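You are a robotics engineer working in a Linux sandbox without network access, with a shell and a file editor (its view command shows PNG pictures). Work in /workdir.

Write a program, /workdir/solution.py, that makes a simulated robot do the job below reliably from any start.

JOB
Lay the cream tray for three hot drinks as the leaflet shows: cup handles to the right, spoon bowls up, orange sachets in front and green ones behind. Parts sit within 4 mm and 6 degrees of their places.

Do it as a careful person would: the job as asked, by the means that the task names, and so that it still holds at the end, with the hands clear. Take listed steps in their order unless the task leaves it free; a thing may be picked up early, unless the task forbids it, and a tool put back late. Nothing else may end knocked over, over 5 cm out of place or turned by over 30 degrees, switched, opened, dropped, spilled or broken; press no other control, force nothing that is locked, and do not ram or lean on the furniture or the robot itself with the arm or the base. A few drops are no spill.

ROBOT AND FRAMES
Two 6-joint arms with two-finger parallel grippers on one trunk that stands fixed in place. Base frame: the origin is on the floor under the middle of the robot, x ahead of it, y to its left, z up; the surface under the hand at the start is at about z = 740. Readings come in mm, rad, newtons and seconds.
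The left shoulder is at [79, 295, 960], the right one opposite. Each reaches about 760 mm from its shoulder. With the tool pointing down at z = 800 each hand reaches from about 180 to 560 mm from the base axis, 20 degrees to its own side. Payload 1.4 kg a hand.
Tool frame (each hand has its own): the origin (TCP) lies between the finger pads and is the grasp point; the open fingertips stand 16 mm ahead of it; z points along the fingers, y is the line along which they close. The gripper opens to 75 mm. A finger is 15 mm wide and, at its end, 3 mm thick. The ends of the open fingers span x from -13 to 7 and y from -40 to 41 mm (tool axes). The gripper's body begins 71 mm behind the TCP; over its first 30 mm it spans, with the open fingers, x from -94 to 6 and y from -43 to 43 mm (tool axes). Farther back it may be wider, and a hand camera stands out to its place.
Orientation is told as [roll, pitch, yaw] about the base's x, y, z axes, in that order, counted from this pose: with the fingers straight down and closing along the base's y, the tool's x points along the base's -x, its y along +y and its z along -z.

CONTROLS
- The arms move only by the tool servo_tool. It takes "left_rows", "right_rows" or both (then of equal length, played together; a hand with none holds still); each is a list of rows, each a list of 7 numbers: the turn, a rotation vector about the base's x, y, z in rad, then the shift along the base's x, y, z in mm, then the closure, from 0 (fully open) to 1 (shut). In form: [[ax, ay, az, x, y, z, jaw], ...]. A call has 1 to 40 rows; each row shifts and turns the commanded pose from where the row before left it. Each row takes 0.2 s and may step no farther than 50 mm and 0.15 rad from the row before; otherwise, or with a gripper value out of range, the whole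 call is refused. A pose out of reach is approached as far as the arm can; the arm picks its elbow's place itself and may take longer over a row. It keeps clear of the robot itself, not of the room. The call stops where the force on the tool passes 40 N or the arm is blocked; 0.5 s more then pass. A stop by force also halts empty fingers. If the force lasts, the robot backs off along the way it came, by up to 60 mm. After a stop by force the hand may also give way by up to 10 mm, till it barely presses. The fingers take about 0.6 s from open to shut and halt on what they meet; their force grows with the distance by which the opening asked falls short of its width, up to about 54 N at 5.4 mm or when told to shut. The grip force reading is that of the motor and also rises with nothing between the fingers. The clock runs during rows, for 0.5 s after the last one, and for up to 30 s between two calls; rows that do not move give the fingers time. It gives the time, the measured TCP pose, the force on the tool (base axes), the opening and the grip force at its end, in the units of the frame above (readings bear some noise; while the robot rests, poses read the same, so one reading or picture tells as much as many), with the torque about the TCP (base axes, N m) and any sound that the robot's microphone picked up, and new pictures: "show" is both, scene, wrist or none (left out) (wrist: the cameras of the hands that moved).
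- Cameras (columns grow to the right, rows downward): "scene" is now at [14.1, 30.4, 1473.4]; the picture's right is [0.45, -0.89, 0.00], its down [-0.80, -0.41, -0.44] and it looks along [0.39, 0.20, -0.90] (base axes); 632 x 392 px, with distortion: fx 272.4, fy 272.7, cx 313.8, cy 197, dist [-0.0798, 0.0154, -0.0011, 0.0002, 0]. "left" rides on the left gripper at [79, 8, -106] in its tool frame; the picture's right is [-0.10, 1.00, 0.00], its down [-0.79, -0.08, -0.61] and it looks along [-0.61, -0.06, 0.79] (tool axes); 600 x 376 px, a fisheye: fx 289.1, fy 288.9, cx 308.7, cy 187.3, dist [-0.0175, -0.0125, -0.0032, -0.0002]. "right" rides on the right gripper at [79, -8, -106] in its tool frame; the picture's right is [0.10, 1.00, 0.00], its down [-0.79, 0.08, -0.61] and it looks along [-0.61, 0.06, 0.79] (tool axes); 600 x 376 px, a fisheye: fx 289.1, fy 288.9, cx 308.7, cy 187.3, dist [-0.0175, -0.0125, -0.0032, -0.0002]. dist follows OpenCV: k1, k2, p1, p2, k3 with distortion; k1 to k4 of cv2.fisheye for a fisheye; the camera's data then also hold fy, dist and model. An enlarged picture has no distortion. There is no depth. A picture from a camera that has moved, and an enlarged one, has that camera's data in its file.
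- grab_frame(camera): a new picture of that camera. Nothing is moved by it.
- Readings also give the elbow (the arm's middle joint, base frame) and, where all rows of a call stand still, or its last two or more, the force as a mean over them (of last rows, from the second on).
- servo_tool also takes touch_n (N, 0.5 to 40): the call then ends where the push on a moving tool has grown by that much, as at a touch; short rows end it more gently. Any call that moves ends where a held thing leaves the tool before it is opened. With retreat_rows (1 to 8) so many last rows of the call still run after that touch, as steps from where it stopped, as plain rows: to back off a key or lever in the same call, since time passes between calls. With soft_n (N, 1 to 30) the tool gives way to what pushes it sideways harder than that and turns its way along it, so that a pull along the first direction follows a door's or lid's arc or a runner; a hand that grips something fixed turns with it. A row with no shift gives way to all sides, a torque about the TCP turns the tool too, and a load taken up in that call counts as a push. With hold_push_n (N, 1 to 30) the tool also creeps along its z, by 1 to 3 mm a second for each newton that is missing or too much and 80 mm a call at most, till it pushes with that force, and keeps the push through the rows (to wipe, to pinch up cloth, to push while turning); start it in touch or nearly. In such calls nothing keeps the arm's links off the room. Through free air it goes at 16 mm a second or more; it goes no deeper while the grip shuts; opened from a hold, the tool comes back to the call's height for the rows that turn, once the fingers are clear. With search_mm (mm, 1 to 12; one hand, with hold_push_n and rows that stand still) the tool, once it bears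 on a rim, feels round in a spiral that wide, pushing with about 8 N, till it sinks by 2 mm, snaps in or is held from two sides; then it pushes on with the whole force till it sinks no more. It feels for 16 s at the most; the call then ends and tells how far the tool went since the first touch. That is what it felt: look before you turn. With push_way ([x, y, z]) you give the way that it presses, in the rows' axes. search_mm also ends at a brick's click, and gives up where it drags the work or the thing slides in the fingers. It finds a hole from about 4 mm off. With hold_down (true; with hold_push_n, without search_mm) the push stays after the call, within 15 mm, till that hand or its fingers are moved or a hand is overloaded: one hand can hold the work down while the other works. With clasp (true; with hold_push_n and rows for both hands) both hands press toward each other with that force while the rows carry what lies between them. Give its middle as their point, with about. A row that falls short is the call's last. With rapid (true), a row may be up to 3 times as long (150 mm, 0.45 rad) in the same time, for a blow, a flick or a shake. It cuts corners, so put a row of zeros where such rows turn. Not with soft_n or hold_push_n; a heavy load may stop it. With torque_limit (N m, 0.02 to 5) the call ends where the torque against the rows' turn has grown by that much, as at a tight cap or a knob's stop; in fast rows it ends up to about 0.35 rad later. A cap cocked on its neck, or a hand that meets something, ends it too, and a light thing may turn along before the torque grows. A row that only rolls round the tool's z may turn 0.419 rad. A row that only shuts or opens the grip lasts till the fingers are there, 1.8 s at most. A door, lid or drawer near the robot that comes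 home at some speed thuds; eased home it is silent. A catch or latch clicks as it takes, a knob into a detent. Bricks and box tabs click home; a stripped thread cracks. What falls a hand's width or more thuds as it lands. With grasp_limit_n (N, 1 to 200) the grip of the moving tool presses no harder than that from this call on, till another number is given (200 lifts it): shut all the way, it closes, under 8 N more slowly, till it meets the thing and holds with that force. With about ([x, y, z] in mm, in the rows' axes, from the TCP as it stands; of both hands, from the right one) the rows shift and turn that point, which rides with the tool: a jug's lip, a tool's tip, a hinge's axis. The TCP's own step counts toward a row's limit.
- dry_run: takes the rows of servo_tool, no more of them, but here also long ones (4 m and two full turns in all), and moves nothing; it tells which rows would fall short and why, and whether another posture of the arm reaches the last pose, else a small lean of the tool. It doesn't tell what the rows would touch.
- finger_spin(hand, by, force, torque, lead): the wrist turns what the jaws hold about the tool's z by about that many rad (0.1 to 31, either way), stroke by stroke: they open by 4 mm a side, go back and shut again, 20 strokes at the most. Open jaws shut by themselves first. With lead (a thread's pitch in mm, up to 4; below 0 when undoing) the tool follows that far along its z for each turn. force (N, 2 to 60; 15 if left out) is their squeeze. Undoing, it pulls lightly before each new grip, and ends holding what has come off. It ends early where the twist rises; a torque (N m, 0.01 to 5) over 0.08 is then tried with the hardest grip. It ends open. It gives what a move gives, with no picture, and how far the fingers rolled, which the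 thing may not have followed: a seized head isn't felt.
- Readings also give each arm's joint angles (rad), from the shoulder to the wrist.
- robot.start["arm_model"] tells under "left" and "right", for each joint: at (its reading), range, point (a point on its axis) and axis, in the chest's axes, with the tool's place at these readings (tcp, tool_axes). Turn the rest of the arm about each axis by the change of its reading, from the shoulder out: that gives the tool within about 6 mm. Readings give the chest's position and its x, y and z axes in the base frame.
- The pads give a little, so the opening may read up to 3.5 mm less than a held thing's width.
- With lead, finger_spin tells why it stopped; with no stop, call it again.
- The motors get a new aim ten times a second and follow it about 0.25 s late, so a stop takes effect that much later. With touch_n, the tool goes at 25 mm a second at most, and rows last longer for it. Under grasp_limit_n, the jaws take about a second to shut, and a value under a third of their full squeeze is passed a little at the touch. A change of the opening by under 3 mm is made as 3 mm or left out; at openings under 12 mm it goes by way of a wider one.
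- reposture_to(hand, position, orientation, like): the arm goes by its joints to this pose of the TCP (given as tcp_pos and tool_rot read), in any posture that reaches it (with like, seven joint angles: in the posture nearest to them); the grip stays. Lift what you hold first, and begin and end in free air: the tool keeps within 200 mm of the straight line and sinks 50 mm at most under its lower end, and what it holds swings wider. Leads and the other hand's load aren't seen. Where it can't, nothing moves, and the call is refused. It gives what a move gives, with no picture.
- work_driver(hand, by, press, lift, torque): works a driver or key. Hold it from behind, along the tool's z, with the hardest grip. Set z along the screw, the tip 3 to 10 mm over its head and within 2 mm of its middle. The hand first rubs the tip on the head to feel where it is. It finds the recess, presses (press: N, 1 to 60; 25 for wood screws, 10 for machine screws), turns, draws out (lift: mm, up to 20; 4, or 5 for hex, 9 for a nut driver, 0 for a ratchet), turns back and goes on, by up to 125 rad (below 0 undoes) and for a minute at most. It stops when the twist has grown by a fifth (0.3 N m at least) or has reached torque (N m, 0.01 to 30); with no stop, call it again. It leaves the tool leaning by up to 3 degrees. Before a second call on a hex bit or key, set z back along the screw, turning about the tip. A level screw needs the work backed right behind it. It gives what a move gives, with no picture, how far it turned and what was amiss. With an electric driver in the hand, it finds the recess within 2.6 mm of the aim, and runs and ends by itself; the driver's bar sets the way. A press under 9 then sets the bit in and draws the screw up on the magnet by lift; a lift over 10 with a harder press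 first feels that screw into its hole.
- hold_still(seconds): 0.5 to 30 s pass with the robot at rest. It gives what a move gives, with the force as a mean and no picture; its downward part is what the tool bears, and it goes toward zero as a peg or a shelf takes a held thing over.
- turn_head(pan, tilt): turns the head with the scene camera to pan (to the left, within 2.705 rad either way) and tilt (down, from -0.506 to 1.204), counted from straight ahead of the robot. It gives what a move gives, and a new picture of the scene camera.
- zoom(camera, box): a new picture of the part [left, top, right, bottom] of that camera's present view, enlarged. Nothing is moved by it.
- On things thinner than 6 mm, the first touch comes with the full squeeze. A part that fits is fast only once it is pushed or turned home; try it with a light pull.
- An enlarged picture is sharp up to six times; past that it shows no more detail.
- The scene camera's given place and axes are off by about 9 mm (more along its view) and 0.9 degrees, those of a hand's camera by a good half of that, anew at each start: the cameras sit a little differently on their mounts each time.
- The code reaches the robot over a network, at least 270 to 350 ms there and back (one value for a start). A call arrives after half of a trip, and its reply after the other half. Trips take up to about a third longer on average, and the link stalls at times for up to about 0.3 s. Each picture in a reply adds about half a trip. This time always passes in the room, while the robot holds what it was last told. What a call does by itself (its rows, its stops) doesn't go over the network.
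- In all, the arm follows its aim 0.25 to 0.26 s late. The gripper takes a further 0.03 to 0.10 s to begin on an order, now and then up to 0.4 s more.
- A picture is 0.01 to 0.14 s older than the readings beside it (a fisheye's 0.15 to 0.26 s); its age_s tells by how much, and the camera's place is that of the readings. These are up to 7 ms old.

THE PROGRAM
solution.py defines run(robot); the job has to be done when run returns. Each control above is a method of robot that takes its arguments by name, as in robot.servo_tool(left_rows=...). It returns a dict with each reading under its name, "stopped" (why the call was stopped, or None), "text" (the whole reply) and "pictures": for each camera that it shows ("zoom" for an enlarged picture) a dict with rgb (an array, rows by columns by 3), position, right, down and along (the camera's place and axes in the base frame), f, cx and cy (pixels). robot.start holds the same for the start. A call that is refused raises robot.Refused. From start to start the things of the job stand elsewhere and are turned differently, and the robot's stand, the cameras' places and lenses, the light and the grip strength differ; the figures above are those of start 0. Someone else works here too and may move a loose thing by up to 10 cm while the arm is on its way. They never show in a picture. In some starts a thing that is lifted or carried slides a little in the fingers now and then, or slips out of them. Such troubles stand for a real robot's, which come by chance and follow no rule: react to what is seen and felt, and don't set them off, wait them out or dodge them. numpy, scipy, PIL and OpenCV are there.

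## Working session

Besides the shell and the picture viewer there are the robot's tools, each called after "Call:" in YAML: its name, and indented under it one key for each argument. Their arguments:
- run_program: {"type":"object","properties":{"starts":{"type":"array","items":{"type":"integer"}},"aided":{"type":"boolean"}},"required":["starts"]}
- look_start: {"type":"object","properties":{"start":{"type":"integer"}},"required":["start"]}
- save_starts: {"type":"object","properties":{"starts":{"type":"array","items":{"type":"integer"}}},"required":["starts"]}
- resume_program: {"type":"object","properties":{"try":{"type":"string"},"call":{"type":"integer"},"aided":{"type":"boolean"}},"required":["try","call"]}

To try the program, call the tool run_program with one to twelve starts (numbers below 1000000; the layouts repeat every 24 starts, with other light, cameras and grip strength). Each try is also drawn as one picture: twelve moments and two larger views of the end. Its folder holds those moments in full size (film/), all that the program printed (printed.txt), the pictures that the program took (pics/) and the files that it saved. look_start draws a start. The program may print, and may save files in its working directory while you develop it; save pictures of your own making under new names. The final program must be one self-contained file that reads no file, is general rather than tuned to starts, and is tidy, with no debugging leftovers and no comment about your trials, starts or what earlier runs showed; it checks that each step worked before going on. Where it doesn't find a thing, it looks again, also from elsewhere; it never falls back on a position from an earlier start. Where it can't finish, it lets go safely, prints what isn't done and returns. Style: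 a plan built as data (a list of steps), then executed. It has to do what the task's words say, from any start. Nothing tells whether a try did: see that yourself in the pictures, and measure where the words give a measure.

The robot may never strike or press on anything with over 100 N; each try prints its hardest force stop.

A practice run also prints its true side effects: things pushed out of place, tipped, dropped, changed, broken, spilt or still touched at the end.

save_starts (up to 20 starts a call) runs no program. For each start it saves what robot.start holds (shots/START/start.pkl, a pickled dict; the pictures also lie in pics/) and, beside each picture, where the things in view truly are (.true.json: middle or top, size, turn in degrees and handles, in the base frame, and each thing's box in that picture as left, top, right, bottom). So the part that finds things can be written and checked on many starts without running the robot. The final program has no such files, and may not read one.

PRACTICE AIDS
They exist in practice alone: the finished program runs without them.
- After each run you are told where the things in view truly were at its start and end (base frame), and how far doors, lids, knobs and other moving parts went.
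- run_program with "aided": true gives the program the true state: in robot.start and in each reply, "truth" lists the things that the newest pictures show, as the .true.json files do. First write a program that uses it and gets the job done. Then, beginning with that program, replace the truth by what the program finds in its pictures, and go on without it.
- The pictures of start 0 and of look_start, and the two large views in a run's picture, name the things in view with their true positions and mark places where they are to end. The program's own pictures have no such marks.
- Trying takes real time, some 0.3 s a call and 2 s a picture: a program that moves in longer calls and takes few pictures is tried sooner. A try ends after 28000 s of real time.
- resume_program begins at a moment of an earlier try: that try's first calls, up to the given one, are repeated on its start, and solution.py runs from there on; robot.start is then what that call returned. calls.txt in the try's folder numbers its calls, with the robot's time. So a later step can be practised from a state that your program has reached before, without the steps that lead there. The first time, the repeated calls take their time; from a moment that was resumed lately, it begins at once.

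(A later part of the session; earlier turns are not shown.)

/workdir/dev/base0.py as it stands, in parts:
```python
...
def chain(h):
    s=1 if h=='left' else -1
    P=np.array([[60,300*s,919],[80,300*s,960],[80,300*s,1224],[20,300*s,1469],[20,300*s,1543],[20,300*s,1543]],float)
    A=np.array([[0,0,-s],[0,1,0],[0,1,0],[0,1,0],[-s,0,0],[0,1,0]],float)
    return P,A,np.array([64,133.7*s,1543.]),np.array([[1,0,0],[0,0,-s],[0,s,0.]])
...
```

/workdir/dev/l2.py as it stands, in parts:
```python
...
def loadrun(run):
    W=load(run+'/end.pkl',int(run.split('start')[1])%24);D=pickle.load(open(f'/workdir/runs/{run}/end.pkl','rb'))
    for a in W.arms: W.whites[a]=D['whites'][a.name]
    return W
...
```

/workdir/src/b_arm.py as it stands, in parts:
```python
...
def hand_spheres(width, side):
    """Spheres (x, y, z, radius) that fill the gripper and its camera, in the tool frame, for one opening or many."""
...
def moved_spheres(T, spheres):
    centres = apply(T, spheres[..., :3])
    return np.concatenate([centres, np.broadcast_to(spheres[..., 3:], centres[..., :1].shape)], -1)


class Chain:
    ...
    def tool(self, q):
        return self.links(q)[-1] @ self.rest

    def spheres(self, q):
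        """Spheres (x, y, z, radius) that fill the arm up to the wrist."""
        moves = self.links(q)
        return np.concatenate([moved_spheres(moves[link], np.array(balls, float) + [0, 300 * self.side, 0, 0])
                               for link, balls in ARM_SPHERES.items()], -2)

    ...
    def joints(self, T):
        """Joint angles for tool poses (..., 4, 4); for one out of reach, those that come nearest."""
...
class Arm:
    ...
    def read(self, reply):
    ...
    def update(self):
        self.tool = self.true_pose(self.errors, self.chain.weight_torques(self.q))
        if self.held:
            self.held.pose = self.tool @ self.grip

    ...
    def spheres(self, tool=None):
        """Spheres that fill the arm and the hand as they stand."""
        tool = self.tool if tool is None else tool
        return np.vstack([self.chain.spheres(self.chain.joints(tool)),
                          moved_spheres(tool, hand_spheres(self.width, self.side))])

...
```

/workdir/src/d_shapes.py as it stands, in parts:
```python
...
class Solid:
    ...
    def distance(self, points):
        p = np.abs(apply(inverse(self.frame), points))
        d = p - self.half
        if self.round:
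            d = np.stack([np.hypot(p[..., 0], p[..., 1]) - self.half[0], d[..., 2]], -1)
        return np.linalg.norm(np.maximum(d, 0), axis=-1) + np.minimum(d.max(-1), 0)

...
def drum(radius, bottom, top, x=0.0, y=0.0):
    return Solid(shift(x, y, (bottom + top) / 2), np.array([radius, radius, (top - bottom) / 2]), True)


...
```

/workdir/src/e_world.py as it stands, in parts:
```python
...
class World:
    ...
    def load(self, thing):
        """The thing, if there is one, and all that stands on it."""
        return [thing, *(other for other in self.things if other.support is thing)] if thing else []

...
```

```bash
cd /workdir; cat src/f_plan.py
```

```text
# ------------------------------------------------------------------ choosing grasps and ways

TRUNK = drum(70, 860, 1600, -20, 0)
HOVER, ROOMY = 24.0, 20.0
MEETING_SPOTS = [(x, y, MAT + z) for x in (340, 400) for y in (-90, -30, 30, 90) for z in (170, 230)]
MEETING_TURNS = Rotation.from_euler("ZYZ", list(product(range(0, 360, 20), range(10, 100, 20), range(0, 360, 20))),
                                    degrees=True).as_matrix()


@dataclass(eq=False)
class Place:
    """Where a thing is to stand: on what, at which pose in that one's frame, and under how high a rim."""
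    support: Thing
    pose: np.ndarray
    rim: float = 0.0
    lift: float = 35.0      # how far above it the thing is clear of all that stands round it
    period: float = 0.0     # the turn after which it is right again; 0 if any turn is

    def poses(self):
        return self.support.pose @ self.pose @ np.array([turn(Z, yaw) for yaw in np.arange(0, 360, self.period or 15.0)])

    def nearest(self, T):
        """The one of its poses that is turned most like this one."""
        return min(self.poses(), key=lambda seat: norm(difference(seat, T)[3:]))

    def error(self, thing):
        """By how many mm and degrees the thing is off."""
        T = inverse(self.support.pose @ self.pose) @ thing.pose
        twist = abs(wrap(yaw_of(T), self.period)) if self.period else 0.0
        return norm(apply(T, thing.shape.middle) - thing.shape.middle), float(np.hypot(tilt_of(T), twist))

    def holds(self, thing):
        """Whether the thing stands here, however badly."""
        return self.error(thing)[0] < 14

    def receive(self, thing):
        """A thing that is let go here comes to stand at a known height, unless it hangs on the rim."""
        frame = self.support.pose @ self.pose
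        T = inverse(frame) @ thing.pose
        if thing.shape.flat:
            thing.put(frame @ turn(Z, yaw_of(T)), (1.5, 1.5, 0.3, 3, 3, 3), self.support)
        else:
            thing.put(thing.pose, (1.5, 1.5, 1.5, 2, 2, 2), self.support)

    def seat(self, thing):
        """A thing that is seen to stand flat here is at a known height."""
        frame = self.support.pose @ self.pose
        T = inverse(frame) @ thing.pose
        if not thing.shape.flat and tilt_of(T) < 3 and abs(T[2, 3]) < 2.5:
            thing.put(frame @ upright(*T[:2, 3], 0, yaw_of(T)), (0.5, 0.5, 0.1, 0.1, 0.1, 2), self.support)


@dataclass(eq=False)
class Move:
    """One arm takes a thing with this grasp, and the thing goes to the goal, if need be through the other hand."""
    cost: float
    thing: Thing
    arm: Arm = None
    grasp: np.ndarray = None
    goal: Place = None
    passed: bool = False
    in_place: Style = None      # if the thing is only set right where it stands: how the hand comes and goes

    def __lt__(self, other):
        return self.cost < other.cost


class Room:
    """The solids and spheres that a moving arm has to keep clear of."""

    def __init__(self, solids, spheres=np.zeros((0, 4)), floor=MAT):
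        self.solids, self.spheres, self.floor = solids, spheres, floor

    def clearance(self, spheres):
        """The least gap for each set of spheres (..., n, 4), up to ROOMY mm."""
        flat = spheres.reshape(-1, 4)
        centres, gaps = flat[:, :3], np.minimum(flat[:, 2] - flat[:, 3] - self.floor, ROOMY)
        lows, highs = (centres - flat[:, 3:]).T.copy(), (centres + flat[:, 3:]).T.copy()
        for solid in self.solids:
            reach, near = np.abs(solid.frame[:3, :3]) @ solid.half + ROOMY, slice(None)
            for axis, middle in enumerate(solid.frame[:3, 3]):
                within = (lows[axis, near] < middle + reach[axis]) & (highs[axis, near] > middle - reach[axis])
                near = near[within] if axis else np.flatnonzero(within)
            gaps[near] = np.minimum(gaps[near], solid.distance(centres[near]) - flat[near, 3])
        if len(self.spheres):
            gaps = np.minimum(gaps, (cdist(centres, self.spheres[:, :3]) - self.spheres[:, 3]).min(1) - flat[:, 3])
        return gaps.reshape(spheres.shape[:-1]).min(-1)


def padded_hand(arm, width):
    """The hand's spheres, grown by what is doubtful about their places: more, the farther from the fingertips."""
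    spheres = hand_spheres(width, arm.side)
    spheres[..., 3] += np.clip(-spheres[..., 2] / 25 - 0.5, 0, 4)
    return spheres


def padded_arm(arm, tools):
    return arm.chain.spheres(arm.chain.joints(tools))[..., 1:, :] + [0, 0, 0, 6]


def strain(q):
    """The cost of postures: it grows toward the joints' limits, at last steeply, and is endless beyond them."""
    slack = np.minimum(q - LIMITS[:, 0], LIMITS[:, 1] - q)
    cost = sum(weight * np.maximum(1 - slack / zone, 0) ** 2
               for weight, zone in ((2.5, [.3, .3, .45, .19, .6, .33]), (14, [.1, .1, .16, .07, .1, .07]))).sum(-1)
    return np.where(slack.min(-1) > 0, cost, np.inf)


def crowding(gap):
    return np.where(gap > -1.5, (np.maximum(9 - gap, 0) / 3.2) ** 2 + 3 * np.maximum(2 - gap, 0) ** 2, np.inf)


def raised(tools, height):
    return shift(z=height) @ tools


def leaned(tools, pivots, degrees):
    return pose(pivots) @ turn(Y, -degrees) @ pose(-pivots) @ tools


def lifted(tools, foot, height, style):
    """The tools that have lifted a thing, in this style, off this point."""
    return raised(leaned(tools, foot, style.lean(height)), height)


def backed_off(way, tools, distance, style):
    """The tools moved back out of a grasp, in a direction that is given in their own axes."""
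    return leaned(tools, apply(tools, FINGERTIP * Z), style.lean(distance) - style.lean()) + (
        tools @ pose(way * distance) - tools)


@cache
def beside(giver, grasp, taker, shape):
    """The cost of each of the taker's grasps beside the giver's hand, whose grasp is given as a tuple."""
    grasp = np.reshape(grasp, (4, 4))
    room = Room([], moved_spheres(grasp, padded_hand(giver, shape.clasp(grasp).gap)), -np.inf)
    clasp = shape.clasp(shape.grasps)
    hands = moved_spheres(np.array([shape.grasps, shape.grasps @ pose(30 * clasp.way_in)]), padded_hand(taker, clasp.gap))
    return crowding(0.7 * room.clearance(hands).min(0) - 4) + shape.awkwardness(shape.grasps)


class Planner:
    def __init__(self, world):
        self.world, self.failures = world, []

    def room(self, but, floor=MAT, arm=None):
        """All but these things; a lost one may stand anywhere near where it was."""
        doubtful = [drum(thing.shape.radius + 100, MAT, MAT + 75, *thing.last[:2, 3])
                    for thing in self.world.things if thing.lost and thing.shape.tips and not thing.support]
        return Room([TRUNK, *self.world.solids(but), *doubtful], *([arm.spheres()] if arm else []), floor=floor)

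    def costs(self, arm, shape, poses, grasps, lift, rise, rooms):
        """By the style, the pose and the grasp: the cost of lifting a thing so high and of the open hand's way.

        `rooms` hold what the hand has to keep clear of with the thing and without it.
        """
        tools, foot, depth = (poses[:, None] @ grasps).reshape(-1, 4, 4), poses[0, :3, 3], shape.depth
        _, first, index = np.unique(np.round(tools.reshape(-1, 16) + 0.0013, 2), axis=0, return_index=True, return_inverse=True)
        tools, clasp = tools[first], shape.clasp(grasps[first % len(grasps)])
        costs = np.full((len(shape.styles), len(tools)), np.inf)
        for i, style in enumerate(shape.styles[:1 if tilt_of(poses[0]) > 50 else None]):
            holding = np.array([lifted(tools, foot, height, style) for height in np.linspace(0, lift, 4)])
            free = np.array([backed_off(clasp.way_in, raised(holding[0], rise), distance, style)
                             for distance in (0, depth / 2, depth, depth + HOVER)])
            cost = strain(arm.angles(np.vstack([holding, free]))).max(0) + style.cost
            cost += (np.arccos(np.clip(-tools[:, 2, 2], -1, 1)) / (35 * DEG)) ** 2
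            usable = np.flatnonzero(cost < costs.min(0))
            if len(usable):
                gaps = [rooms[0].clearance(moved_spheres(holding[:, usable], padded_hand(arm, clasp.width[usable]))),
                        rooms[1].clearance(moved_spheres(free[:, usable], padded_hand(arm, clasp.gap[usable]))),
                        rooms[0].clearance(padded_arm(arm, holding[::3, usable]))]
                costs[i, usable] = cost[usable] + crowding(np.vstack(gaps).min(0))
        return costs[:, index.ravel()].reshape(len(costs), len(poses), len(grasps))

    def taking(self, arm, thing, grasps):
        """Costs by the style, the twist and the grasp."""
        shape, T = thing.shape, thing.pose
        floor = min(MAT, apply(T, shape.skin)[:, 2].min() + 18 * np.sin(tilt_of(T) * DEG) * (not thing.fallen))
        twists = np.array(shape.twists[:None if tilt_of(T) < 8 else 1])[:, None]
        twisting = np.where(shape.turnable(grasps) | (twists == 0), (twists / 20) ** 2, np.inf)
        rooms = self.room(self.world.load(thing), floor), self.room([thing], floor)
        poses = T @ np.array([turn(Z, twist) for twist in twists])
        return self.costs(arm, shape, poses, grasps, thing.lift, 0.0, rooms) + twisting

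    def leaving(self, arm, thing, place, grasps):
        """Costs by the style, the place's turn and the grasp."""
        room = self.room(self.world.load(thing))
        return self.costs(arm, thing.shape, place.poses(), grasps, place.lift, thing.shape.rise, (room, room))

    def reluctance(self, arm, thing, grasps):
        """The cost of grasps that are awkward, or like one with which a move of this thing went wrong."""
        return thing.shape.awkwardness(grasps) + sum(
            3 * np.exp(4 * (np.trace(grasps[:, :3, :3] @ move.grasp[:3, :3].T, axis1=1, axis2=2) - 3))
            for move in self.failures if move.arm is arm and move.thing is thing)

    def adjustment(self, arm, thing, place):
        """The arm's best move that sets a thing right where it stands."""
        shape, rooms = thing.shape, (self.room(self.world.load(thing)), self.room([thing]))
        seat, grasps = place.nearest(thing.pose), shape.grasps
        costs = self.costs(arm, shape, np.array([seat, thing.pose]), grasps, 0 if shape.flat else shape.depth, 0, rooms)
        # A pinch mends nothing that lies in the fingers' plane, and one on the edges no twist.
        miss, closing = difference(seat @ pose(shape.middle), thing.pose @ pose(shape.middle)), (seat @ grasps)[:, :3, 1]
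        left = np.linalg.norm([*np.cross(closing, miss[:3]).T, closing @ miss[3:] / 1.5, grasps[:, 1, 1] * miss[5]], axis=0)
        costs = np.where(shape.pinches(grasps), costs[:, 0] + np.where(left < 3.2, left ** 2, np.inf), costs.max(1) + 2)
        costs = (costs + self.reluctance(arm, thing, grasps))[[not style.lean() for style in shape.styles]]
        i, k = np.unravel_index(costs.argmin(), costs.shape)
        return Move(costs[i, k], thing, arm, grasps[k], place, in_place=shape.styles[i])

    def route(self, thing, place, stations):
        """The next move: straight to the place if that goes well, else to a station or through the other hand."""
        arms, shape, grasps = self.world.arms, thing.shape, thing.grasps
        passable, usual = shape.slim or shape.flat and thing.fallen, len(shape.grasps)
        first = np.array([self.taking(arm, thing, grasps).min((0, 1)) + self.reluctance(arm, thing, grasps) for arm in arms])
        last = np.array([self.leaving(arm, thing, place, grasps).min((0, 1)) for arm in arms])
        goals, ends = [place], [last]
        for station in stations if (first + last).min() > 9 else ():
            there = np.full((len(station.poses()), *first.shape), np.inf)
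            for i, usable in enumerate(np.isfinite(np.minimum(first, last)) | passable):
                if usable.any():
                    there[:, i, usable] = self.leaving(arms[i], thing, station, grasps[usable]).min(0)
            for k, costs in enumerate(there):
                turned = replace(station, pose=station.pose @ turn(Z, k * station.period), period=360)
                goals.append(turned if station.period else station)
                second = (costs + last + shape.awkwardness(grasps))[:, :usual].min()
                ends.append(costs + (12 if shape.slim else 5) + min(second, 30 if thing.fallen else np.inf))
        ends = np.array(ends)
        goal, i, k = np.unravel_index((first + ends).argmin(), ends.shape)
        best = Move((first + ends).min(), thing, arms[i], grasps[k], goals[goal])
        for i, (giver, taker) in enumerate((arms, arms[::-1]) if passable and best.cost > 9 else ()):
            onward = ends[:, 1 - i, :usual]
            bounds = [(first[i, k] + (onward + beside(giver, tuple(grasps[k].flat), taker, shape)).min() + 4, k)
                      for k in np.flatnonzero(first[i] + onward.min() < best.cost)]
            for bound, k in sorted(bounds)[:8]:
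                if bound < best.cost:
                    cost, j, _ = self.meeting(giver, grasps[k], taker, thing, onward.min(0))
                    best = min(best, Move(first[i, k] + cost + 4, thing, giver, grasps[k], goals[onward[:, j].argmin()], True))
        return best

    def meeting(self, giver, grasp, taker, thing, costs):
        """The cost, the number of the taker's grasp and the thing's pose in the air for the best way to pass it on."""
        shape, eye, room = thing.shape, self.world.scene.pose[:3, 3], self.room([thing])
        costs = costs + beside(giver, tuple(grasp.flat), taker, shape)
        poses = np.array([pose(spot) @ pose(np.zeros((len(MEETING_TURNS), 3)), MEETING_TURNS) @ pose(-shape.middle)
                          for spot in MEETING_SPOTS]).reshape(-1, 4, 4)

        def effort(arm, grasp):
            tools = poses @ np.array([grasp, grasp @ pose(shape.clasp(grasp).way_in * (shape.depth + HOVER))])[:, None]
            return 0.5 * strain(arm.angles(tools)).max(0) + (1 + tools[0, :, 2, 2]) ** 2
        given = effort(giver, grasp) + 2 * (1 - np.abs((unit(eye - poses[:, :3, 3]) * poses[:, :3, 0]).sum(1)))
        poses, given = poses[np.isfinite(given)], given[np.isfinite(given)]
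        best = np.inf, 0, None
        for k in np.argsort(costs)[:5]:
            total = costs[k] + given + effort(taker, shape.grasps[k])
            for i in np.argsort(total)[:40]:
                if total[i] < best[0]:
                    both = (giver, grasp), (taker, shape.grasps[k])
                    links = [padded_arm(arm, poses[i] @ g) for arm, g in both]
                    hands = [moved_spheres(poses[i] @ g, padded_hand(arm, shape.clasp(g).gap)) for arm, g in both]
                    if min(room.clearance(np.vstack(links + hands) + [0, 0, 0, 10]), Room([], hands[1]).clearance(links[0]),
                           Room([], np.vstack([links[0], hands[0]])).clearance(links[1])) >= ROOMY:
                        hidden = shaded(apply(poses[i], shape.skin), eye, np.vstack(links + hands)).mean()
                        best = min(best, (total[i] + 3 * hidden, k, poses[i]), key=lambda b: b[0])
        return best

    def gauge(self, arm, margin=ROOMY):
        """A function that tells for tool poses how clear the arm is with what it holds, up to the margin."""
        load = self.world.load(arm.held)
        room = self.room(load, arm=self.world.other(arm))
        skins = [np.pad(apply(inverse(arm.tool) @ thing.pose, thing.shape.skin), ((0, 0), (0, 1))) for thing in load]
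        hand = np.vstack([padded_hand(arm, arm.width), *skins]) + [0, 0, 0, margin - ROOMY]
        return lambda tools: np.minimum(room.clearance(moved_spheres(tools, hand)), room.clearance(padded_arm(arm, tools)))

    def way(self, arm, goal, margin=ROOMY):
        """Angles through which the arm can swing to these, clear of all; a load goes low, over open ground."""
        gauge = self.gauge(arm, margin)

        def clearance(q):
            tools = arm.tool_at(q)
            return gauge(tools), tools[..., :3, 3]

        nodes = np.array([arm.q, goal, *self.waypoints(arm, arm.q), *self.waypoints(arm, goal)])
        nodes = np.vstack([nodes[:2], nodes[2:][np.isfinite(strain(nodes[2:]))]])
        gaps, places = clearance(nodes)
        tolls = (ROOMY - gaps) / 2 + bool(arm.held) * np.maximum(places[:, 2] - places[:2, 2].max(), 0) / 100
        keep = (gaps >= min(ROOMY, max(gaps[:2].min() + 5, 10))) | (np.arange(len(nodes)) < 2)
        nodes, gaps, tolls = nodes[keep], gaps[keep], tolls[keep]
        lengths = cdist(nodes * [1, 1, 1, .5, .5, .3], nodes * [1, 1, 1, .5, .5, .3]) + 0.25
        costs = lengths + tolls * (np.arange(len(nodes)) != 1) + (self.exposure(arm, nodes) / 110 if arm.held else 0)

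        def passable(i, j):
            q = nodes[i] + np.linspace(0, 1, int(14 * lengths[i, j]) + 5)[:, None] * (nodes[j] - nodes[i])
            gap, at = clearance(q)
            ends = [gaps[k] - 2 + 0.12 * np.linalg.norm(at - at[end], axis=1) for k, end in ((i, 0), (j, -1))]
            return (gap >= np.minimum(ROOMY - 2, np.minimum(*ends))).all()

        queue, reached = [(0.0, 0.0, [0])], set()
        while queue:
            _, length, path = heappop(queue)
            if path[-1] in reached or len(path) > 1 and not passable(*path[-2:]):
                continue
            if path[-1] == 1:
                note("  way", len(path) - 1, *[self.exposure(arm, nodes[p]).diagonal(1).sum() for p in ([0, 1], path) if arm.held])
                return nodes[path[1:]]
            reached.add(path[-1])
            for j in set(range(len(nodes))) - reached:
                further = length + costs[path[-1], j]
                heappush(queue, (further + (j != 1) * lengths[j, 1], further, path + [j]))
        raise NoWay(f"no free way for the {arm.name} arm")

    def exposure(self, arm, nodes):
        """For each pair of postures: how far the load goes over other things, or over ground that is hard to reach."""
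        shares = np.linspace(0, 1, 9)[:, None, None, None]
        at = apply(arm.tool_at(nodes[:, None] * (1 - shares) + nodes * shares) @ arm.grip, arm.held.shape.middle)
        probes = np.stack(np.broadcast_arrays(at[..., 0], at[..., 1], MAT + 62, 20), -1)[..., None, :]
        crowded = (ROOMY - self.room(self.world.load(arm.held)).clearance(probes)) / 10
        remote = (np.hypot(at[..., 0] - 60, np.abs(at[..., 1]) - 300) - 420) / 60
        bad = np.clip(np.maximum(crowded, remote), 0, 1)
        return (np.linalg.norm(np.diff(at, axis=0), axis=-1) * (bad[1:] + bad[:-1]) / 2).sum(0)

    @staticmethod
    def waypoints(arm, q):
        """Postures above, behind, before and beside this one."""
        tool = arm.tool_at(q)
        out = unit((tool[:3, 3] - [60, 300 * arm.side, 0]) * [1, 1, 0])
        poses = [pose(up * Z - back * out) @ tool for up, back in
                 ((25, 0), (50, 0), (90, 0), (140, 0), (40, 30), (80, 50), (130, 70), (180, 120), (110, -60), (0, 50))]
        poses += [tool @ shift(z=-back) for back in (40, 90)] + [shift(35) @ tool, shift(60, 0, 60) @ tool]
        poses += [shift(*move) @ tool for move in ((-80, 0, 10), (-140, 0, 10), (-60, 90, 10), (-60, -90, 10)) if arm.held]
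        high = [np.r_[q[0] + swerve, shoulder, elbow, wrist, yaw, q[5]] for swerve in (-0.4, 0, 0.4)
                for shoulder, elbow, wrist, yaw in ((.25, 1.55, 1.34, 1.57), (.45, 1.25, 1.3, 1.57), (.1, 1.6, .9, q[4]))]
        return [*arm.angles(np.array(poses)), *high]
```

```bash
cd /workdir; grep -h "^measure.*spoon" runs/040_*/log.txt runs/039_*/log.txt | awk '{t=$(NF); for(i=1;i<=NF;i++) if($i=="mine") t=$(i+5); if (t>50) print}' | cut -c1-150 | head -40; cat dev/l2.py | head -50; sed -n 1,110p src/b_arm.py
```

```text
measure L031 spoon 0.81/263 mine -44.8 42.7 6.4 138.3 89.0 TRUE -45.0 43.0 6.0 143.0 89.0
measure L025 spoon 0.63/223 mine -19.9 -424.8 29.7 -3.7 71.5 TRUE -18.6 -424.4 30.0 2.0 61.0
measure L029 spoon 0.61/225 mine -20.0 -424.9 29.1 -6.1 70.1 TRUE -18.6 -424.4 30.0 2.0 61.0
measure L034 spoon 0.74/194 mine 188.4 146.7 -6.5 -104.7 93.6 TRUE 48.0 161.0 76.0 -11.0 106.0
measure L037 spoon 0.56/264 mine 181.9 157.6 0.8 -89.2 90.2 TRUE 48.0 161.0 76.0 -11.0 106.0
measure L034 spoon 0.78/255 mine 177.3 74.4 -9.5 -85.7 87.4 TRUE 175.0 74.0 -7.0 -88.0 90.0
measure L037 spoon 0.72/261 mine 176.7 74.1 -9.1 91.9 92.4 TRUE 175.0 74.0 -7.0 -88.0 90.0
measure L041 spoon 0.61/120 mine 120.5 91.5 -3.3 47.5 92.8 TRUE 155.0 76.0 -7.0 85.0 89.0
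measure L044 spoon 0.66/149 mine 145.3 77.9 -8.3 76.0 90.5 TRUE 155.0 76.0 -7.0 85.0 89.0
measure L050 spoon 0.60/153 mine 145.7 50.1 -11.3 82.8 88.7 TRUE 155.0 76.0 -7.0 85.0 89.0
measure L056 spoon 0.60/185 mine 146.3 71.6 -4.9 -97.7 91.0 TRUE 155.0 76.0 -7.0 85.0 89.0
measure L062 spoon 0.57/198 mine 153.6 81.2 -1.4 53.4 95.0 TRUE 169.0 73.0 -7.0 71.0 89.0
exec(open('/workdir/dev/t4.py').read())
def handview(W,run,n,name='left'):
    arm=W.arms[name=='right'];p=pic(f'/workdir/runs/{run}/pics/{n:03d}_{name}.png');C=View(p).pose;T=C@inverse(arm.drawn_mount)
    arm.q=arm.chain.joints(T);arm.reading=T;arm.width=16;arm.update();v=View(p,arm.tool@arm.mount,arm);W.look(arm,view=v)
    z=View(pic(f'/workdir/runs/{run}/pics/{n+1:03d}_zoom.png'),v.pose,arm);return z
def loadrun(run):
    W=load(run+'/end.pkl',int(run.split('start')[1])%24);D=pickle.load(open(f'/workdir/runs/{run}/end.pkl','rb'))
    for a in W.arms: W.whites[a]=D['whites'][a.name]
    return W
if __name__=='__main__':
    ims=[]
    for run,hv,hz,T0 in (('039_start170',(314,317),320,(477.2,264.9,755.9,None)),('039_start170',(328,331),335,None),('039_start170',(376,379),382,None),('039_start165',(248,252),255,None)):
        W=loadrun(run);t=[x for x in W.things if x.shape is SPOON and not x.support][0];t.lose()
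        V=[handview(W,run,n) for n in hv];h=View(pic(f'/workdir/runs/{run}/pics/{hz:03d}_zoom.png'),W.scene.pose)
        for a in W.arms: a.q=PARKED[a.name];a.reading=a.chain.tool(a.q);a.update()
        r=h.rays([[h.width/2,h.height/2]])[0]@h.pose[:3,:3].T;c=h.pose[:3,3]+r*(756-h.pose[2,3])/r[2]
        t.put(upright(*c,100)@turn(Y,90)@shift(z=-61),FOUND);W.zoom=lambda *a:h
        def note(*w):
            if w[0]=='measure': print(run,round(w[2].support(t),2),w[2].seen(t))
        t0=time.time();print('start',apply(inverse(W.tray.pose),t.middle));W.measure(t,V);T=inverse(W.tray.pose)@t.pose;print(apply(T,t.shape.middle),T[:3,2],T[:3,0],time.time()-t0)
        ims+=[cv2.resize(draw(W,v,[t],1),(330,330)) for v in (h,*V)]
    grid(ims,6)

# ------------------------------------------------------------------ arm kinematics

DOWN = pose(rotation=np.diag([-1.0, 1.0, -1.0]))
# The joints' ranges for commands, and the narrower ones for plans.
# The elbow is kept bent: near its straight pose, friction reads as a large force.
RANGES = np.array([[-2.5, 2.5], [-1.5, 2.04], [0.48, 3.03], [-1.525, 1.525], [0.2, 2.94], [-2.045, 2.045]])
LIMITS = RANGES + np.outer([0.1, 0.05, 0.08, 0.025, 0.1, 0.035], [1, -1])
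UPPER_ARM, FOREARM, FOREARM_BEND, WRIST_LINK = 264.0, np.hypot(60, 245), np.arctan2(60, 245), 74.0
WRIST_IN_TOOL = np.array([-44.0, 0.0, -166.3])

LINK_MASSES = ((1, (80, 0, 1090), 1.2), (2, (50, 0, 1350), 1.0), (3, (0, 0, 1520), 0.45), (4, (20, -10, 1543), 0.4),
               (5, (25, -80, 1543), 0.7))
ARM_SPHERES = {0: [(70, 0, 930, 55)],
               1: [(80, 0, z, 48) for z in range(970, 1230, 42)],
               2: [(x, y, z, 36) for x, z in ((80, 1224), (45, 1228), (12, 1240), (20, 1278)) for y in (-26, 26)]
               + [(20, 0, z, 40) for z in range(1315, 1480, 38)],
               3: [(-5, 0, 1505, 38), (-42, 0, 1543, 42)],
               4: [(20, 0, 1543, 38)]}
FINGER_PROFILE = ((14, -6, 3), (9, -10, 4), (3, -15, 5.2), (-4, -21, 6.2), (-12, -29, 7.6), (-21, -37, 11), (-31, -46, 15),
                  (-42, -62, 20), (-56, -92, 23.5))     # at each z: the x of its back, and its thickness


def hand_spheres(width, side):
    """Spheres (x, y, z, radius) that fill the gripper and its camera, in the tool frame, for one opening or many."""
    fingers = [(x, s * thickness / 2, z, thickness / 2) for z, back, thickness in FINGER_PROFILE for s in (1, -1)
               for x in np.linspace(back + thickness / 2, 6.3 - thickness / 2,
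                                    int(np.ceil((6.3 - back) / max(5, thickness))) + (z < -25))]
    body = [(x, y, -76, 15) for x in np.linspace(-82, -7, 5) for y in np.linspace(-29, 29, 4)]
    body += [(-44, 0, z, 31) for z in (-103, -130)] + [(-82, 0, -98, 16)]
    body += [(x, 0, -119, 11) for x in range(-5, 70, 16)] + [(83, 8 * side, -119, 24)]
    sides = np.r_[np.sign(fingers)[:, 1], np.zeros(len(body))]
    return np.array(fingers + body) + np.multiply.outer(width, np.outer(sides / 2, [0, 1, 0, 0]))


def moved_spheres(T, spheres):
    centres = apply(T, spheres[..., :3])
    return np.concatenate([centres, np.broadcast_to(spheres[..., 3:], centres[..., :1].shape)], -1)


class Chain:
    """Forward and closed-form inverse kinematics of one arm; side is 1 for the left one, -1 for the right."""

    def __init__(self, side):
        self.side = side
        self.points = np.array([[60, 0, 919], [80, 0, 960], [80, 0, 1224], [20, 0, 1469], [20, 0, 1543],
                                [20, 0, 1543]]) + 300.0 * side * Y
        self.axes = np.array([-side * Z, Y, Y, Y, -side * X, Y])
        self.generators = [np.cross(np.eye(3), axis) for axis in self.axes]
        self.rest = pose((64, 133.7 * side, 1543), np.array([X, -side * Z, side * Y]))

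    def links(self, q):
        """The motion of each link from its place at zero angles, for angles (..., 6)."""
        T, moves = np.eye(4), []
        for i, (point, K) in enumerate(zip(self.points, self.generators)):
            angle = np.asarray(q)[..., i, None, None]
            R = np.eye(3) + np.sin(angle) * K + (1 - np.cos(angle)) * (K @ K)
            T = T @ pose(point - R @ point, R)
            moves.append(T)
        return moves

    def tool(self, q):
        return self.links(q)[-1] @ self.rest

    def spheres(self, q):
        """Spheres (x, y, z, radius) that fill the arm up to the wrist."""
        moves = self.links(q)
        return np.concatenate([moved_spheres(moves[link], np.array(balls, float) + [0, 300 * self.side, 0, 0])
                               for link, balls in ARM_SPHERES.items()], -2)

    def weight_torques(self, q):
        moves, torques = self.links(q), np.zeros(np.shape(q))
        for link, centre, mass in LINK_MASSES:
            at = apply(moves[link], np.multiply(centre, [1, self.side, 1]) + 300 * self.side * Y)
            for j in range(1, link + 1):
                lever, axis = (at - apply(moves[j], self.points[j])) / 1000, moves[j][..., :3, :3] @ self.axes[j]
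                torques[..., j] += 9.81 * mass * (axis[..., 1] * lever[..., 0] - axis[..., 0] * lever[..., 1])
        return torques

    def joints(self, T):
        """Joint angles for tool poses (..., 4, 4); for one out of reach, those that come nearest."""
        R, s = T[..., :3, :3], self.side
        wrist = T[..., :3, 3] + R @ WRIST_IN_TOOL - [60, 300 * s, 960]
        heading = np.arctan2(wrist[..., 1], wrist[..., 0])
        out = np.stack([np.cos(heading), np.sin(heading), 0 * heading], -1)
        across = np.cross(Z, out)
        z = R[..., 2]
        z_out = (z * out).sum(-1)
        pitch = np.arctan2(z_out, z[..., 2]) % (2 * np.pi)
        yaw = np.arctan2(np.hypot(z_out, z[..., 2]), -s * (z * across).sum(-1))
        r = (wrist * out).sum(-1) - 20 - WRIST_LINK * np.sin(pitch)
        h = wrist[..., 2] - WRIST_LINK * np.cos(pitch)
        span = np.hypot(r, h)
        cosine = (span ** 2 - UPPER_ARM ** 2 - FOREARM ** 2) / (2 * UPPER_ARM * FOREARM)
        bend = np.arccos(np.clip(cosine, -1, np.cos(RANGES[2, 0] - FOREARM_BEND)))
        shoulder = np.arctan2(r, h) - np.arctan2(FOREARM * np.sin(bend), UPPER_ARM + FOREARM * np.cos(bend))
        elbow = bend + FOREARM_BEND
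        x0 = np.cos(pitch)[..., None] * out - np.sin(pitch)[..., None] * Z
        roll = -s * np.arctan2((R[..., 0] * np.cross(z, x0)).sum(-1), (R[..., 0] * x0).sum(-1))
        return np.stack([-s * heading, shoulder, elbow, pitch - shoulder - elbow, yaw, roll], -1)


# The readings come from the motors. What lies between them and the true hand is estimated from the hand camera:
# joint offsets, place of the arm's base, camera mount, sag under weight, backlash, and a rest that fades with motion.
OFFSET, BASE, MOUNT, SAG, BACKLASH, REST = (slice(6 * i, 6 * i + 6) for i in range(6))
ERROR_MEAN = np.r_[np.zeros(18), 0, 0.02, 0.09, 0.35, 0.3, 0, -.09, -.05, 0, -.05, -.11, -.12, np.zeros(6)]
REST_SPREAD = np.array([0.7, 0.7, 0.6, 0.12, 0.12, 0.14])
ERROR_SPREAD = np.r_[1.0, 1.2, 1.2, 2.5, 2.0, 2.5, 12, 12, 5, 0.6, 0.7, 0.8, 5, 5, 5, 0.2, 0.15, 0.2,
                     1e-3, 0.05, 0.08, 0.25, 0.4, 0.1, np.full(6, 0.04), REST_SPREAD]
FULL_OPENING = 75.0
```

```bash
cd /workdir; cat > dev/q1.py <<'E'
exec(open('/workdir/dev/l2.py').read().split("if __name__")[0])
run='042_start202';W=loadrun(run);F=np.load(f'/workdir/runs/{run}/forces.npy');a=W.arms[1]
lid=drum(28,749,775,261.1,116.9)
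for r in F:
    if 1094<=r[0]<=1131 and r[1]==0:
        qq=r[2:9]; q=np.delete(qq,2)
        a.q=q;a.reading=a.chain.tool(q);a.update()
        hs=moved_spheres(a.tool,hand_spheres(20,a.side));ls=a.chain.spheres(a.chain.joints(a.tool))
        d=lambda s:(lid.distance(s[:,:3])-s[:,3])
        print(int(r[0]),a.tool[:3,3],a.tool[:3,2],a.tool[:3,0],'hand',round(d(hs).min(),1),hs[d(hs).argmin()],'links',round(d(ls).min(),1),ls[d(ls).argmin()],r[9:])
E
python3 dev/q1.py; sed -n 110,300p src/b_arm.py
```

```text
1095 [445.47 234.04 827.54] [ 0.97  0.23 -0.04] [-0.24  0.97 -0.02] hand 48.4 [329.56 160.82 833.88  31.  ] links 25.8 [294.31 152.31 835.4   38.  ] [-0.4 -2.   1.8]
1096 [445.52 234.14 829.73] [ 0.97  0.23 -0.04] [-0.24  0.97 -0.01] hand 49.2 [329.59 160.87 834.87  31.  ] links 26.5 [294.33 152.35 836.14  38.  ] [-1.5 -2.1  2.5]
1097 [445.71 234.48 830.51] [ 0.97  0.23 -0.03] [-0.24  0.97 -0.01] hand 49.8 [329.77 161.2  835.4   31.  ] links 27.1 [294.51 152.68 836.63  38.  ] [-0.6 -1.4  0.9]
1100 [453.83 234.   831.87] [ 0.97  0.23 -0.02] [-0.23  0.97  0.  ] hand 54.0 [337.35 161.47 834.86  31.  ] links 25.1 [266.75  87.14 840.09  40.  ] [-0.7 -2.   1.1]
1101 [453.83 234.   831.87] [ 0.97  0.23 -0.02] [-0.23  0.97  0.  ] hand 54.0 [337.35 161.47 834.86  31.  ] links 25.1 [266.75  87.14 840.09  40.  ] [-0.6 -1.6  1.7]
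1102 [459.25 235.96 832.16] [ 0.97  0.23 -0.01] [-0.23  0.97  0.01] hand 57.1 [342.76 163.41 833.37  31.  ] links 22.1 [271.64  89.29 837.09  40.  ] [-1.4 -2.6  1.5]
1103 [465.67 237.34 826.63] [ 0.97  0.23 -0.01] [-0.23  0.97  0.01] hand 58.5 [349.17 164.79 827.75  31.  ] links 16.4 [277.41  90.98 831.38  40.  ] [-2.4 -2.6  1.6]
1104 [466.14 238.14 826.48] [ 0.97  0.23 -0.01] [-0.23  0.97  0.01] hand 58.9 [349.65 165.58 827.36  31.  ] links 15.8 [277.88  91.77 830.79  40.  ] [-2.  -2.6  0.7]
1105 [470.72 237.86 823.74] [ 0.97  0.23 -0.01] [-0.23  0.97  0.01] hand 60.8 [354.08 165.54 825.13  31.  ] links 14.1 [281.82  92.07 828.97  40.  ] [-1.7 -1.   1.4]
1106 [476.74 240.48 825.33] [ 0.97  0.23 -0.01] [-0.23  0.97  0.01] hand 67.0 [360.1  168.15 826.39  31.  ] links 15.3 [287.33  94.91 829.93  40.  ] [-1.7 -2.5  2.4]
1107 [484.16 243.63 823.12] [ 0.97  0.23 -0.01] [-0.23  0.97  0.01] hand 72.9 [367.67 171.08 824.23  31.  ] links 13.7 [294.27  98.09 827.78  40.  ] [-0.6 -2.5  1.9]
1108 [488.87 243.86 823.06] [ 0.97  0.23 -0.01] [-0.23  0.97  0.01] hand 76.7 [372.37 171.3  824.07  31.  ] links 14.3 [298.49  98.57 827.52  40.  ] [-1.7 -2.5  1.7]
1109 [488.87 243.85 822.84] [ 0.97  0.23 -0.01] [-0.23  0.97  0.01] hand 76.6 [372.37 171.3  823.97  31.  ] links 14.3 [298.49  98.57 827.53  40.  ] [-1.7 -2.4  1.1]
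1110 [490.27 248.68 823.01] [ 0.97  0.23 -0.01] [-0.23  0.97  0.01] hand 79.7 [373.93 175.89 823.92  31.  ] links 14.0 [300.15 102.99 827.26  40.  ] [-1.7 -2.7  2.7]
1111 [490.52 249.04 820.63] [ 0.97  0.23 -0.01] [-0.23  0.97  0.01] hand 79.2 [374.17 176.26 821.91  31.  ] links 12.3 [300.39 103.36 825.56  40.  ] [-2.  -3.1  2.1]
1112 [490.68 249.31 821.47] [ 0.97  0.23 -0.01] [-0.23  0.97  0.01] hand 79.7 [374.33 176.52 822.51  31.  ] links 12.7 [300.55 103.61 825.95  40.  ] [-1.3 -2.2  1.2]
1113 [490.92 249.69 821.62] [ 0.97  0.23 -0.01] [-0.23  0.97  0.01] hand 80.2 [374.57 176.9  822.9   31.  ] links 13.3 [300.79 104.   826.55  40.  ] [-3.3 -3.3  2.2]
1114 [489.01 251.33 814.07] [ 0.97  0.23 -0.01] [-0.23  0.97  0.01] hand 76.4 [372.81 178.32 815.47  31.  ] links 5.8 [299.31 105.19 819.22  40.  ] [-1.2 -3.6  1.5]
1115 [489.89 250.06 812.02] [ 0.97  0.23 -0.02] [-0.23  0.97  0.01] hand 75.9 [373.55 177.28 813.79  31.  ] links 4.7 [299.9  104.31 817.85  40.  ] [-1.3 -1.7  1.3]
1117 [489.9  250.07 811.49] [ 0.97  0.23 -0.02] [-0.23  0.97  0.01] hand 75.7 [373.56 177.29 813.26  31.  ] links 4.2 [299.91 104.33 817.32  40.  ] [-0.5 -1.4  1.1]
1118 [490.05 250.32 812.41] [ 0.97  0.23 -0.02] [-0.23  0.97  0.01] hand 76.3 [373.71 177.53 814.19  31.  ] links 5.1 [300.06 104.57 818.24  40.  ] [ 0.5  1.4 -0.7]
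1119 [480.76 247.27 804.05] [ 0.97  0.23 -0.04] [-0.24  0.97 -0.01] hand 65.7 [364.84 174.   809.39  31.  ] links 2.1 [292.01 100.62 816.52  40.  ] [ 1.9  2.3 -2.7]
1120 [471.42 246.68 806.46] [ 0.97  0.23 -0.03] [-0.24  0.97 -0.01] hand 58.6 [355.48 173.39 811.06  31.  ] links 2.7 [283.61  99.48 817.66  40.  ] [ 2.3  1.7 -0.2]
1121 [459.57 243.56 803.27] [ 0.97  0.23 -0.04] [-0.24  0.97 -0.01] hand 46.8 [343.63 170.29 808.3   31.  ] links 0.4 [272.92  95.85 815.37  40.  ] [ 0.8  2.1 -1.7]
1122 [451.33 242.04 804.49] [ 0.97  0.23 -0.03] [-0.24  0.97 -0.01] hand 40.3 [335.39 168.76 809.08  31.  ] links 0.8 [265.52  93.9  815.83  40.  ] [ 2.1  1.9 -2.3]
1123 [441.64 239.77 804.52] [ 0.97  0.23 -0.03] [-0.24  0.97 -0.01] hand 32.4 [325.7  166.49 809.18  31.  ] links 1.1 [256.83  91.19 816.1   40.  ] [ 2.5  2.5 -1.6]
1124 [432.3  239.41 808.28] [ 0.97  0.23 -0.01] [-0.23  0.97  0.01] hand 26.2 [316.18 166.27 809.08  31.  ] links -2.6 [248.37  90.41 812.34  40.  ] [ 1.4  0.5 -0.5]
1125 [423.06 237.84 814.04] [0.97 0.23 0.04] [-0.23  0.97  0.  ] hand 20.1 [307.12 164.57 808.88  31.  ] links -9.4 [240.42  88.37 804.77  40.  ] [-0.5  0.1  0.4]
1126 [414.44 233.93 812.73] [0.97 0.23 0.08] [-0.23  0.97 -0.01] hand 10.2 [298.55 161.   803.4   31.  ] links -16.6 [232.96  84.96 793.37  40.  ] [ 1.5 -0.6  2.1]
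1127 [403.84 231.6  818.39] [0.97 0.23 0.1 ] [-0.23  0.97  0.  ] hand 6.1 [288.37 158.64 804.98  31.  ] links -12.8 [224.24  82.62 790.48  40.  ] [ 1.5 -0.8  2. ]
1128 [393.   227.63 817.95] [0.97 0.23 0.11] [-0.24  0.97  0.01] hand -0.3 [277.76 154.66 802.73  31.  ] links -13.4 [242.69 146.23 798.64  38.  ] [ 0.9  1.5 -0.7]
1129 [379.89 225.71 810.96] [0.97 0.24 0.1 ] [-0.24  0.97 -0.02] hand -6.2 [265.05 151.56 798.84  31.  ] links -14.2 [230.01 142.77 795.24  38.  ] [ 2.1  2.3 -1. ]
1130 [ 170.7  -594.72  965.86] [ 0.01 -0.1  -1.  ] [-0.36  0.93 -0.09] hand 657.8 [ 132.31 -509.31 1076.97   24.  ] links 413.1 [  63.66 -309.3   930.     55.  ] [ 0.1  0.8 -0.2]
1131 [ 137.27 -582.31  977.51] [-0.   -0.01 -1.  ] [-0.35  0.94 -0.  ] hand 670.5 [ 100.95 -506.67 1096.14   24.  ] links 413.7 [  62.76 -309.61  930.     55.  ] [-0.3  0.4 -1.3]
FULL_OPENING = 75.0
PARKED = {"left": np.array([-1.7, .25, 1.55, 1.34, 1.57, 0]), "right": np.array([-1.2, .25, 1.55, 1.34, 1.57, 0])}


class Trouble(Exception):
    """Something did not go as planned."""


class NoWay(Trouble):
    """An arm cannot get to where it should."""


class Arm:
    """One arm: its readings, the estimate of where its hand truly is, and its motions."""

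    def __init__(self, robot, name):
        self.robot, self.name = robot, name
        self.side = 1 if name == "left" else -1
        self.chain = Chain(self.side)
        s = self.side
        self.drawn_mount = pose((79.5, 8 * s, -106), Rotation.from_matrix(
            np.array([[-.098 * s, .995, 0], [-.788, -.078 * s, -.611], [-.608, -.06 * s, .792]]).T).as_matrix())
        self.errors, self.covariance = ERROR_MEAN.copy(), np.diag(ERROR_SPREAD ** 2)
        self.q, self.play = None, np.zeros(6)
        self.held = self.held_width = self.grip = self.first_grip = self.clasp = None
        self.read(robot.start)
        self.command = self.reading.copy()
        self.closure = float(np.clip(1 - self.width / FULL_OPENING, 0, 1))

    def read(self, reply):
        name = self.name
        rotation = Rotation.from_euler("xyz", reply[name + "_tool_rot"]).as_matrix()
        self.reading = pose(reply[name + "_tcp_pos"], rotation) @ DOWN
        self.width = float(reply[name + "_grip_width"])
        self.force = np.array(reply[name + "_wrist_force"], float)
        q = np.delete(np.array(reply[name + "_joint angles"], float), 2)
        if self.q is not None:
            self.play = np.clip(self.play + (q - self.q) / 0.004, -1, 1)
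            keep = np.ones(len(self.errors))
            keep[REST] = np.exp(-norm(q - self.q) / 0.6)
            self.errors *= keep
            self.covariance *= np.outer(keep, keep)
            self.covariance[REST, REST] += np.diag((1 - keep[REST] ** 2) * REST_SPREAD ** 2)
        self.q = q
        self.update()

    def update(self):
        self.tool = self.true_pose(self.errors, self.chain.weight_torques(self.q))
        if self.held:
            self.held.pose = self.tool @ self.grip

    def base(self, errors):
        foot = shift(60, 300 * self.side, 960)
        return nudged(foot, errors[BASE]) @ inverse(foot)

    def bending(self, errors, torques):
        return DEG * (errors[OFFSET] + errors[SAG] * torques + errors[BACKLASH] * self.play)

    def true_pose(self, errors, torques):
        T = self.base(errors) @ self.chain.tool(self.q + self.bending(errors, torques))
        return nudged(T @ inverse(self.chain.tool(self.q)) @ self.reading, errors[REST])

    def angles(self, T):
        """The angles that the motors read when the tool truly is at these poses."""
        q = self.chain.joints(inverse(self.base(self.errors)) @ T)
        return q - self.bending(self.errors, self.chain.weight_torques(q))

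    def tool_at(self, q):
        return self.base(self.errors) @ self.chain.tool(q + self.bending(self.errors, self.chain.weight_torques(q)))

    @property
    def mount(self):
        return nudged(self.drawn_mount, self.errors[MOUNT])

    @property
    def parked(self):
        return norm(self.q - PARKED[self.name]) < 0.2

    def spheres(self, tool=None):
        """Spheres that fill the arm and the hand as they stand."""
        tool = self.tool if tool is None else tool
        return np.vstack([self.chain.spheres(self.chain.joints(tool)),
                          moved_spheres(tool, hand_spheres(self.width, self.side))])

    def as_read(self, target):
        """The pose that the motors read when the tool truly is at the target."""
        return self.chain.tool(self.angles(nudged(target, -self.errors[REST])))

    def camera_belief(self):
        """The camera's estimated pose, and how it depends on the error parameters."""
        torques = self.chain.weight_torques(self.q)

        def camera(e):
            return self.true_pose(e, torques) @ nudged(self.drawn_mount, e[MOUNT])
        C = camera(self.errors)
        steps = 0.01 * np.eye(len(self.errors))
        return C, np.array([difference(camera(self.errors + d), C) / 0.01 for d in steps]).T

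    def learn(self, jacobian, mean, covariance):
        """Take in what a fit found about a quantity that depends on the error parameters as the jacobian tells."""
        before = jacobian @ self.covariance @ jacobian.T
        gain = self.covariance @ jacobian.T @ np.linalg.inv(before)
        self.errors = self.errors + gain @ mean
        self.covariance = self.covariance - gain @ (before - covariance) @ gain.T
        self.update()

    def check_grip(self):
        """Fingers that have shut much farther than the held thing allowed have lost it."""
        if self.held and self.closure == 1 and self.width < max(0.8 * self.held_width - 4, 0.3 * self.held_width):
            note("  lost at", self.width, self.held_width)
            thing, self.held = self.held, None
            thing.lose()
            self.command = self.reading.copy()
            raise Trouble(f"the {thing.name} slipped from the {self.name} hand")

    def play_rows(self, commands, rest=1, **options):
        """Lead the commanded pose through these poses, one row each."""
        commands = list(commands)
        commands += [commands[-1] if commands else self.command] * rest
        for first in range(0, len(commands), 40):
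            rows = []
            for T in commands[first:first + 40]:
                d = difference(T, self.command)
                rows.append([float(v) for v in (*d[3:] * DEG, *d[:3], self.closure)])
                self.command = T
            reply = self.robot.servo_tool(**{self.name + "_rows": rows}, **options)
            self.read(reply)
            self.check_grip()
            short = [v for k, v in reply.items() if k.startswith(self.name + " hand") and isinstance(v, str)]
            if reply["stopped"] or short:
                self.command = self.reading.copy()
                raise Trouble(f"the {self.name} arm stopped: {reply['stopped'] or short[0]}")
        return reply

    def follow(self, poses, pace, rest=1, **options):
        """Lead the commanded pose along these poses at up to pace mm a row, easing in and out."""
        postures = np.clip(self.chain.joints(np.array([self.command, *poses])), *RANGES.T)
        poses = [self.command, *self.chain.tool(postures[1:])]
        gaps = [difference(b, a) for a, b in zip(poses, poses[1:])]
        turns = np.abs(np.diff(postures, axis=0)).max(1)
        lengths = [max(norm(d[:3]), 6 * norm(d[3:]), 200 * a, 1e-6) for d, a in zip(gaps, turns)]
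        marks, speeds = np.r_[0, np.cumsum(lengths)], np.zeros(0)
        while speeds.sum() * pace < marks[-1]:
            rising = np.arange(len(speeds) + 1) + 1
            speeds = np.minimum(1, np.minimum(rising, rising[::-1]) / 3)
        commands = []
        for s in np.cumsum(speeds) / speeds.sum() * marks[-1]:
            i = min(np.searchsorted(marks, s) - 1, len(gaps) - 1)
            commands.append(nudged(poses[i], gaps[i] * (s - marks[i]) / lengths[i]))
        self.play_rows(commands, rest, **options)

    def swing(self, postures):
        """Go through these angles of the motors, all joints together."""
        postures = [self.chain.joints(self.command), *postures]
        postures = np.vstack([np.linspace(a, b, 13)[1:] for a, b in zip(postures, postures[1:])])
        self.follow(self.chain.tool(postures), 24.0 if self.held else 36.0)

    def miss(self, target, point=(0, 0, 0)):
        """What this point of the tool still lacks of its place when the tool is at the target."""
        return difference(target @ shift(*point), self.tool @ shift(*point))

    def step(self, target, pace=10.0):
        """The soft joints trail their command: move and turn it on by what the tool still lacks of the target."""
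        self.follow([nudged(self.command, difference(self.as_read(target), self.as_read(self.tool)))], pace)

    def creep(self, target, start, end, stride, point=(0, 0, 0), gain=(0.6, 0.6, 0.6)):
        """Follow target(s) from start to end in short steps, each of which makes up for part of the point's miss.

        The turn is left alone: the wrist's joints stick and slip when they are told to make small moves.
        """
        marks = np.linspace(start, end, max(int(np.ceil(abs(end - start) / stride)), 1) + 1)
        for a, b in zip(marks, marks[1:]):
            move = difference(target(b), target(a)) + np.r_[gain * self.miss(target(a), point)[:3], 0, 0, 0]
            self.follow([nudged(self.command, move)], max(6.0, stride))

    def settle(self, target, point=(0, 0, 0), within=0.7):
        for _ in range(4):
            if norm(self.miss(target, point)[:3] * [1, 1, 0.5]) > within:
                self.creep(lambda _: target, 0, 0, 1, point)

    def open_to(self, width, rise=0.0):
        self.closure = float(np.clip(1 - width / FULL_OPENING, 0, 1))
        if abs(self.width - width) > 2:
            self.play_rows([self.command, shift(z=rise) @ self.command], 1)

    def squeeze(self, newtons):
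        self.closure = 1.0
        self.play_rows([], 5, grasp_limit_n=newtons)
```

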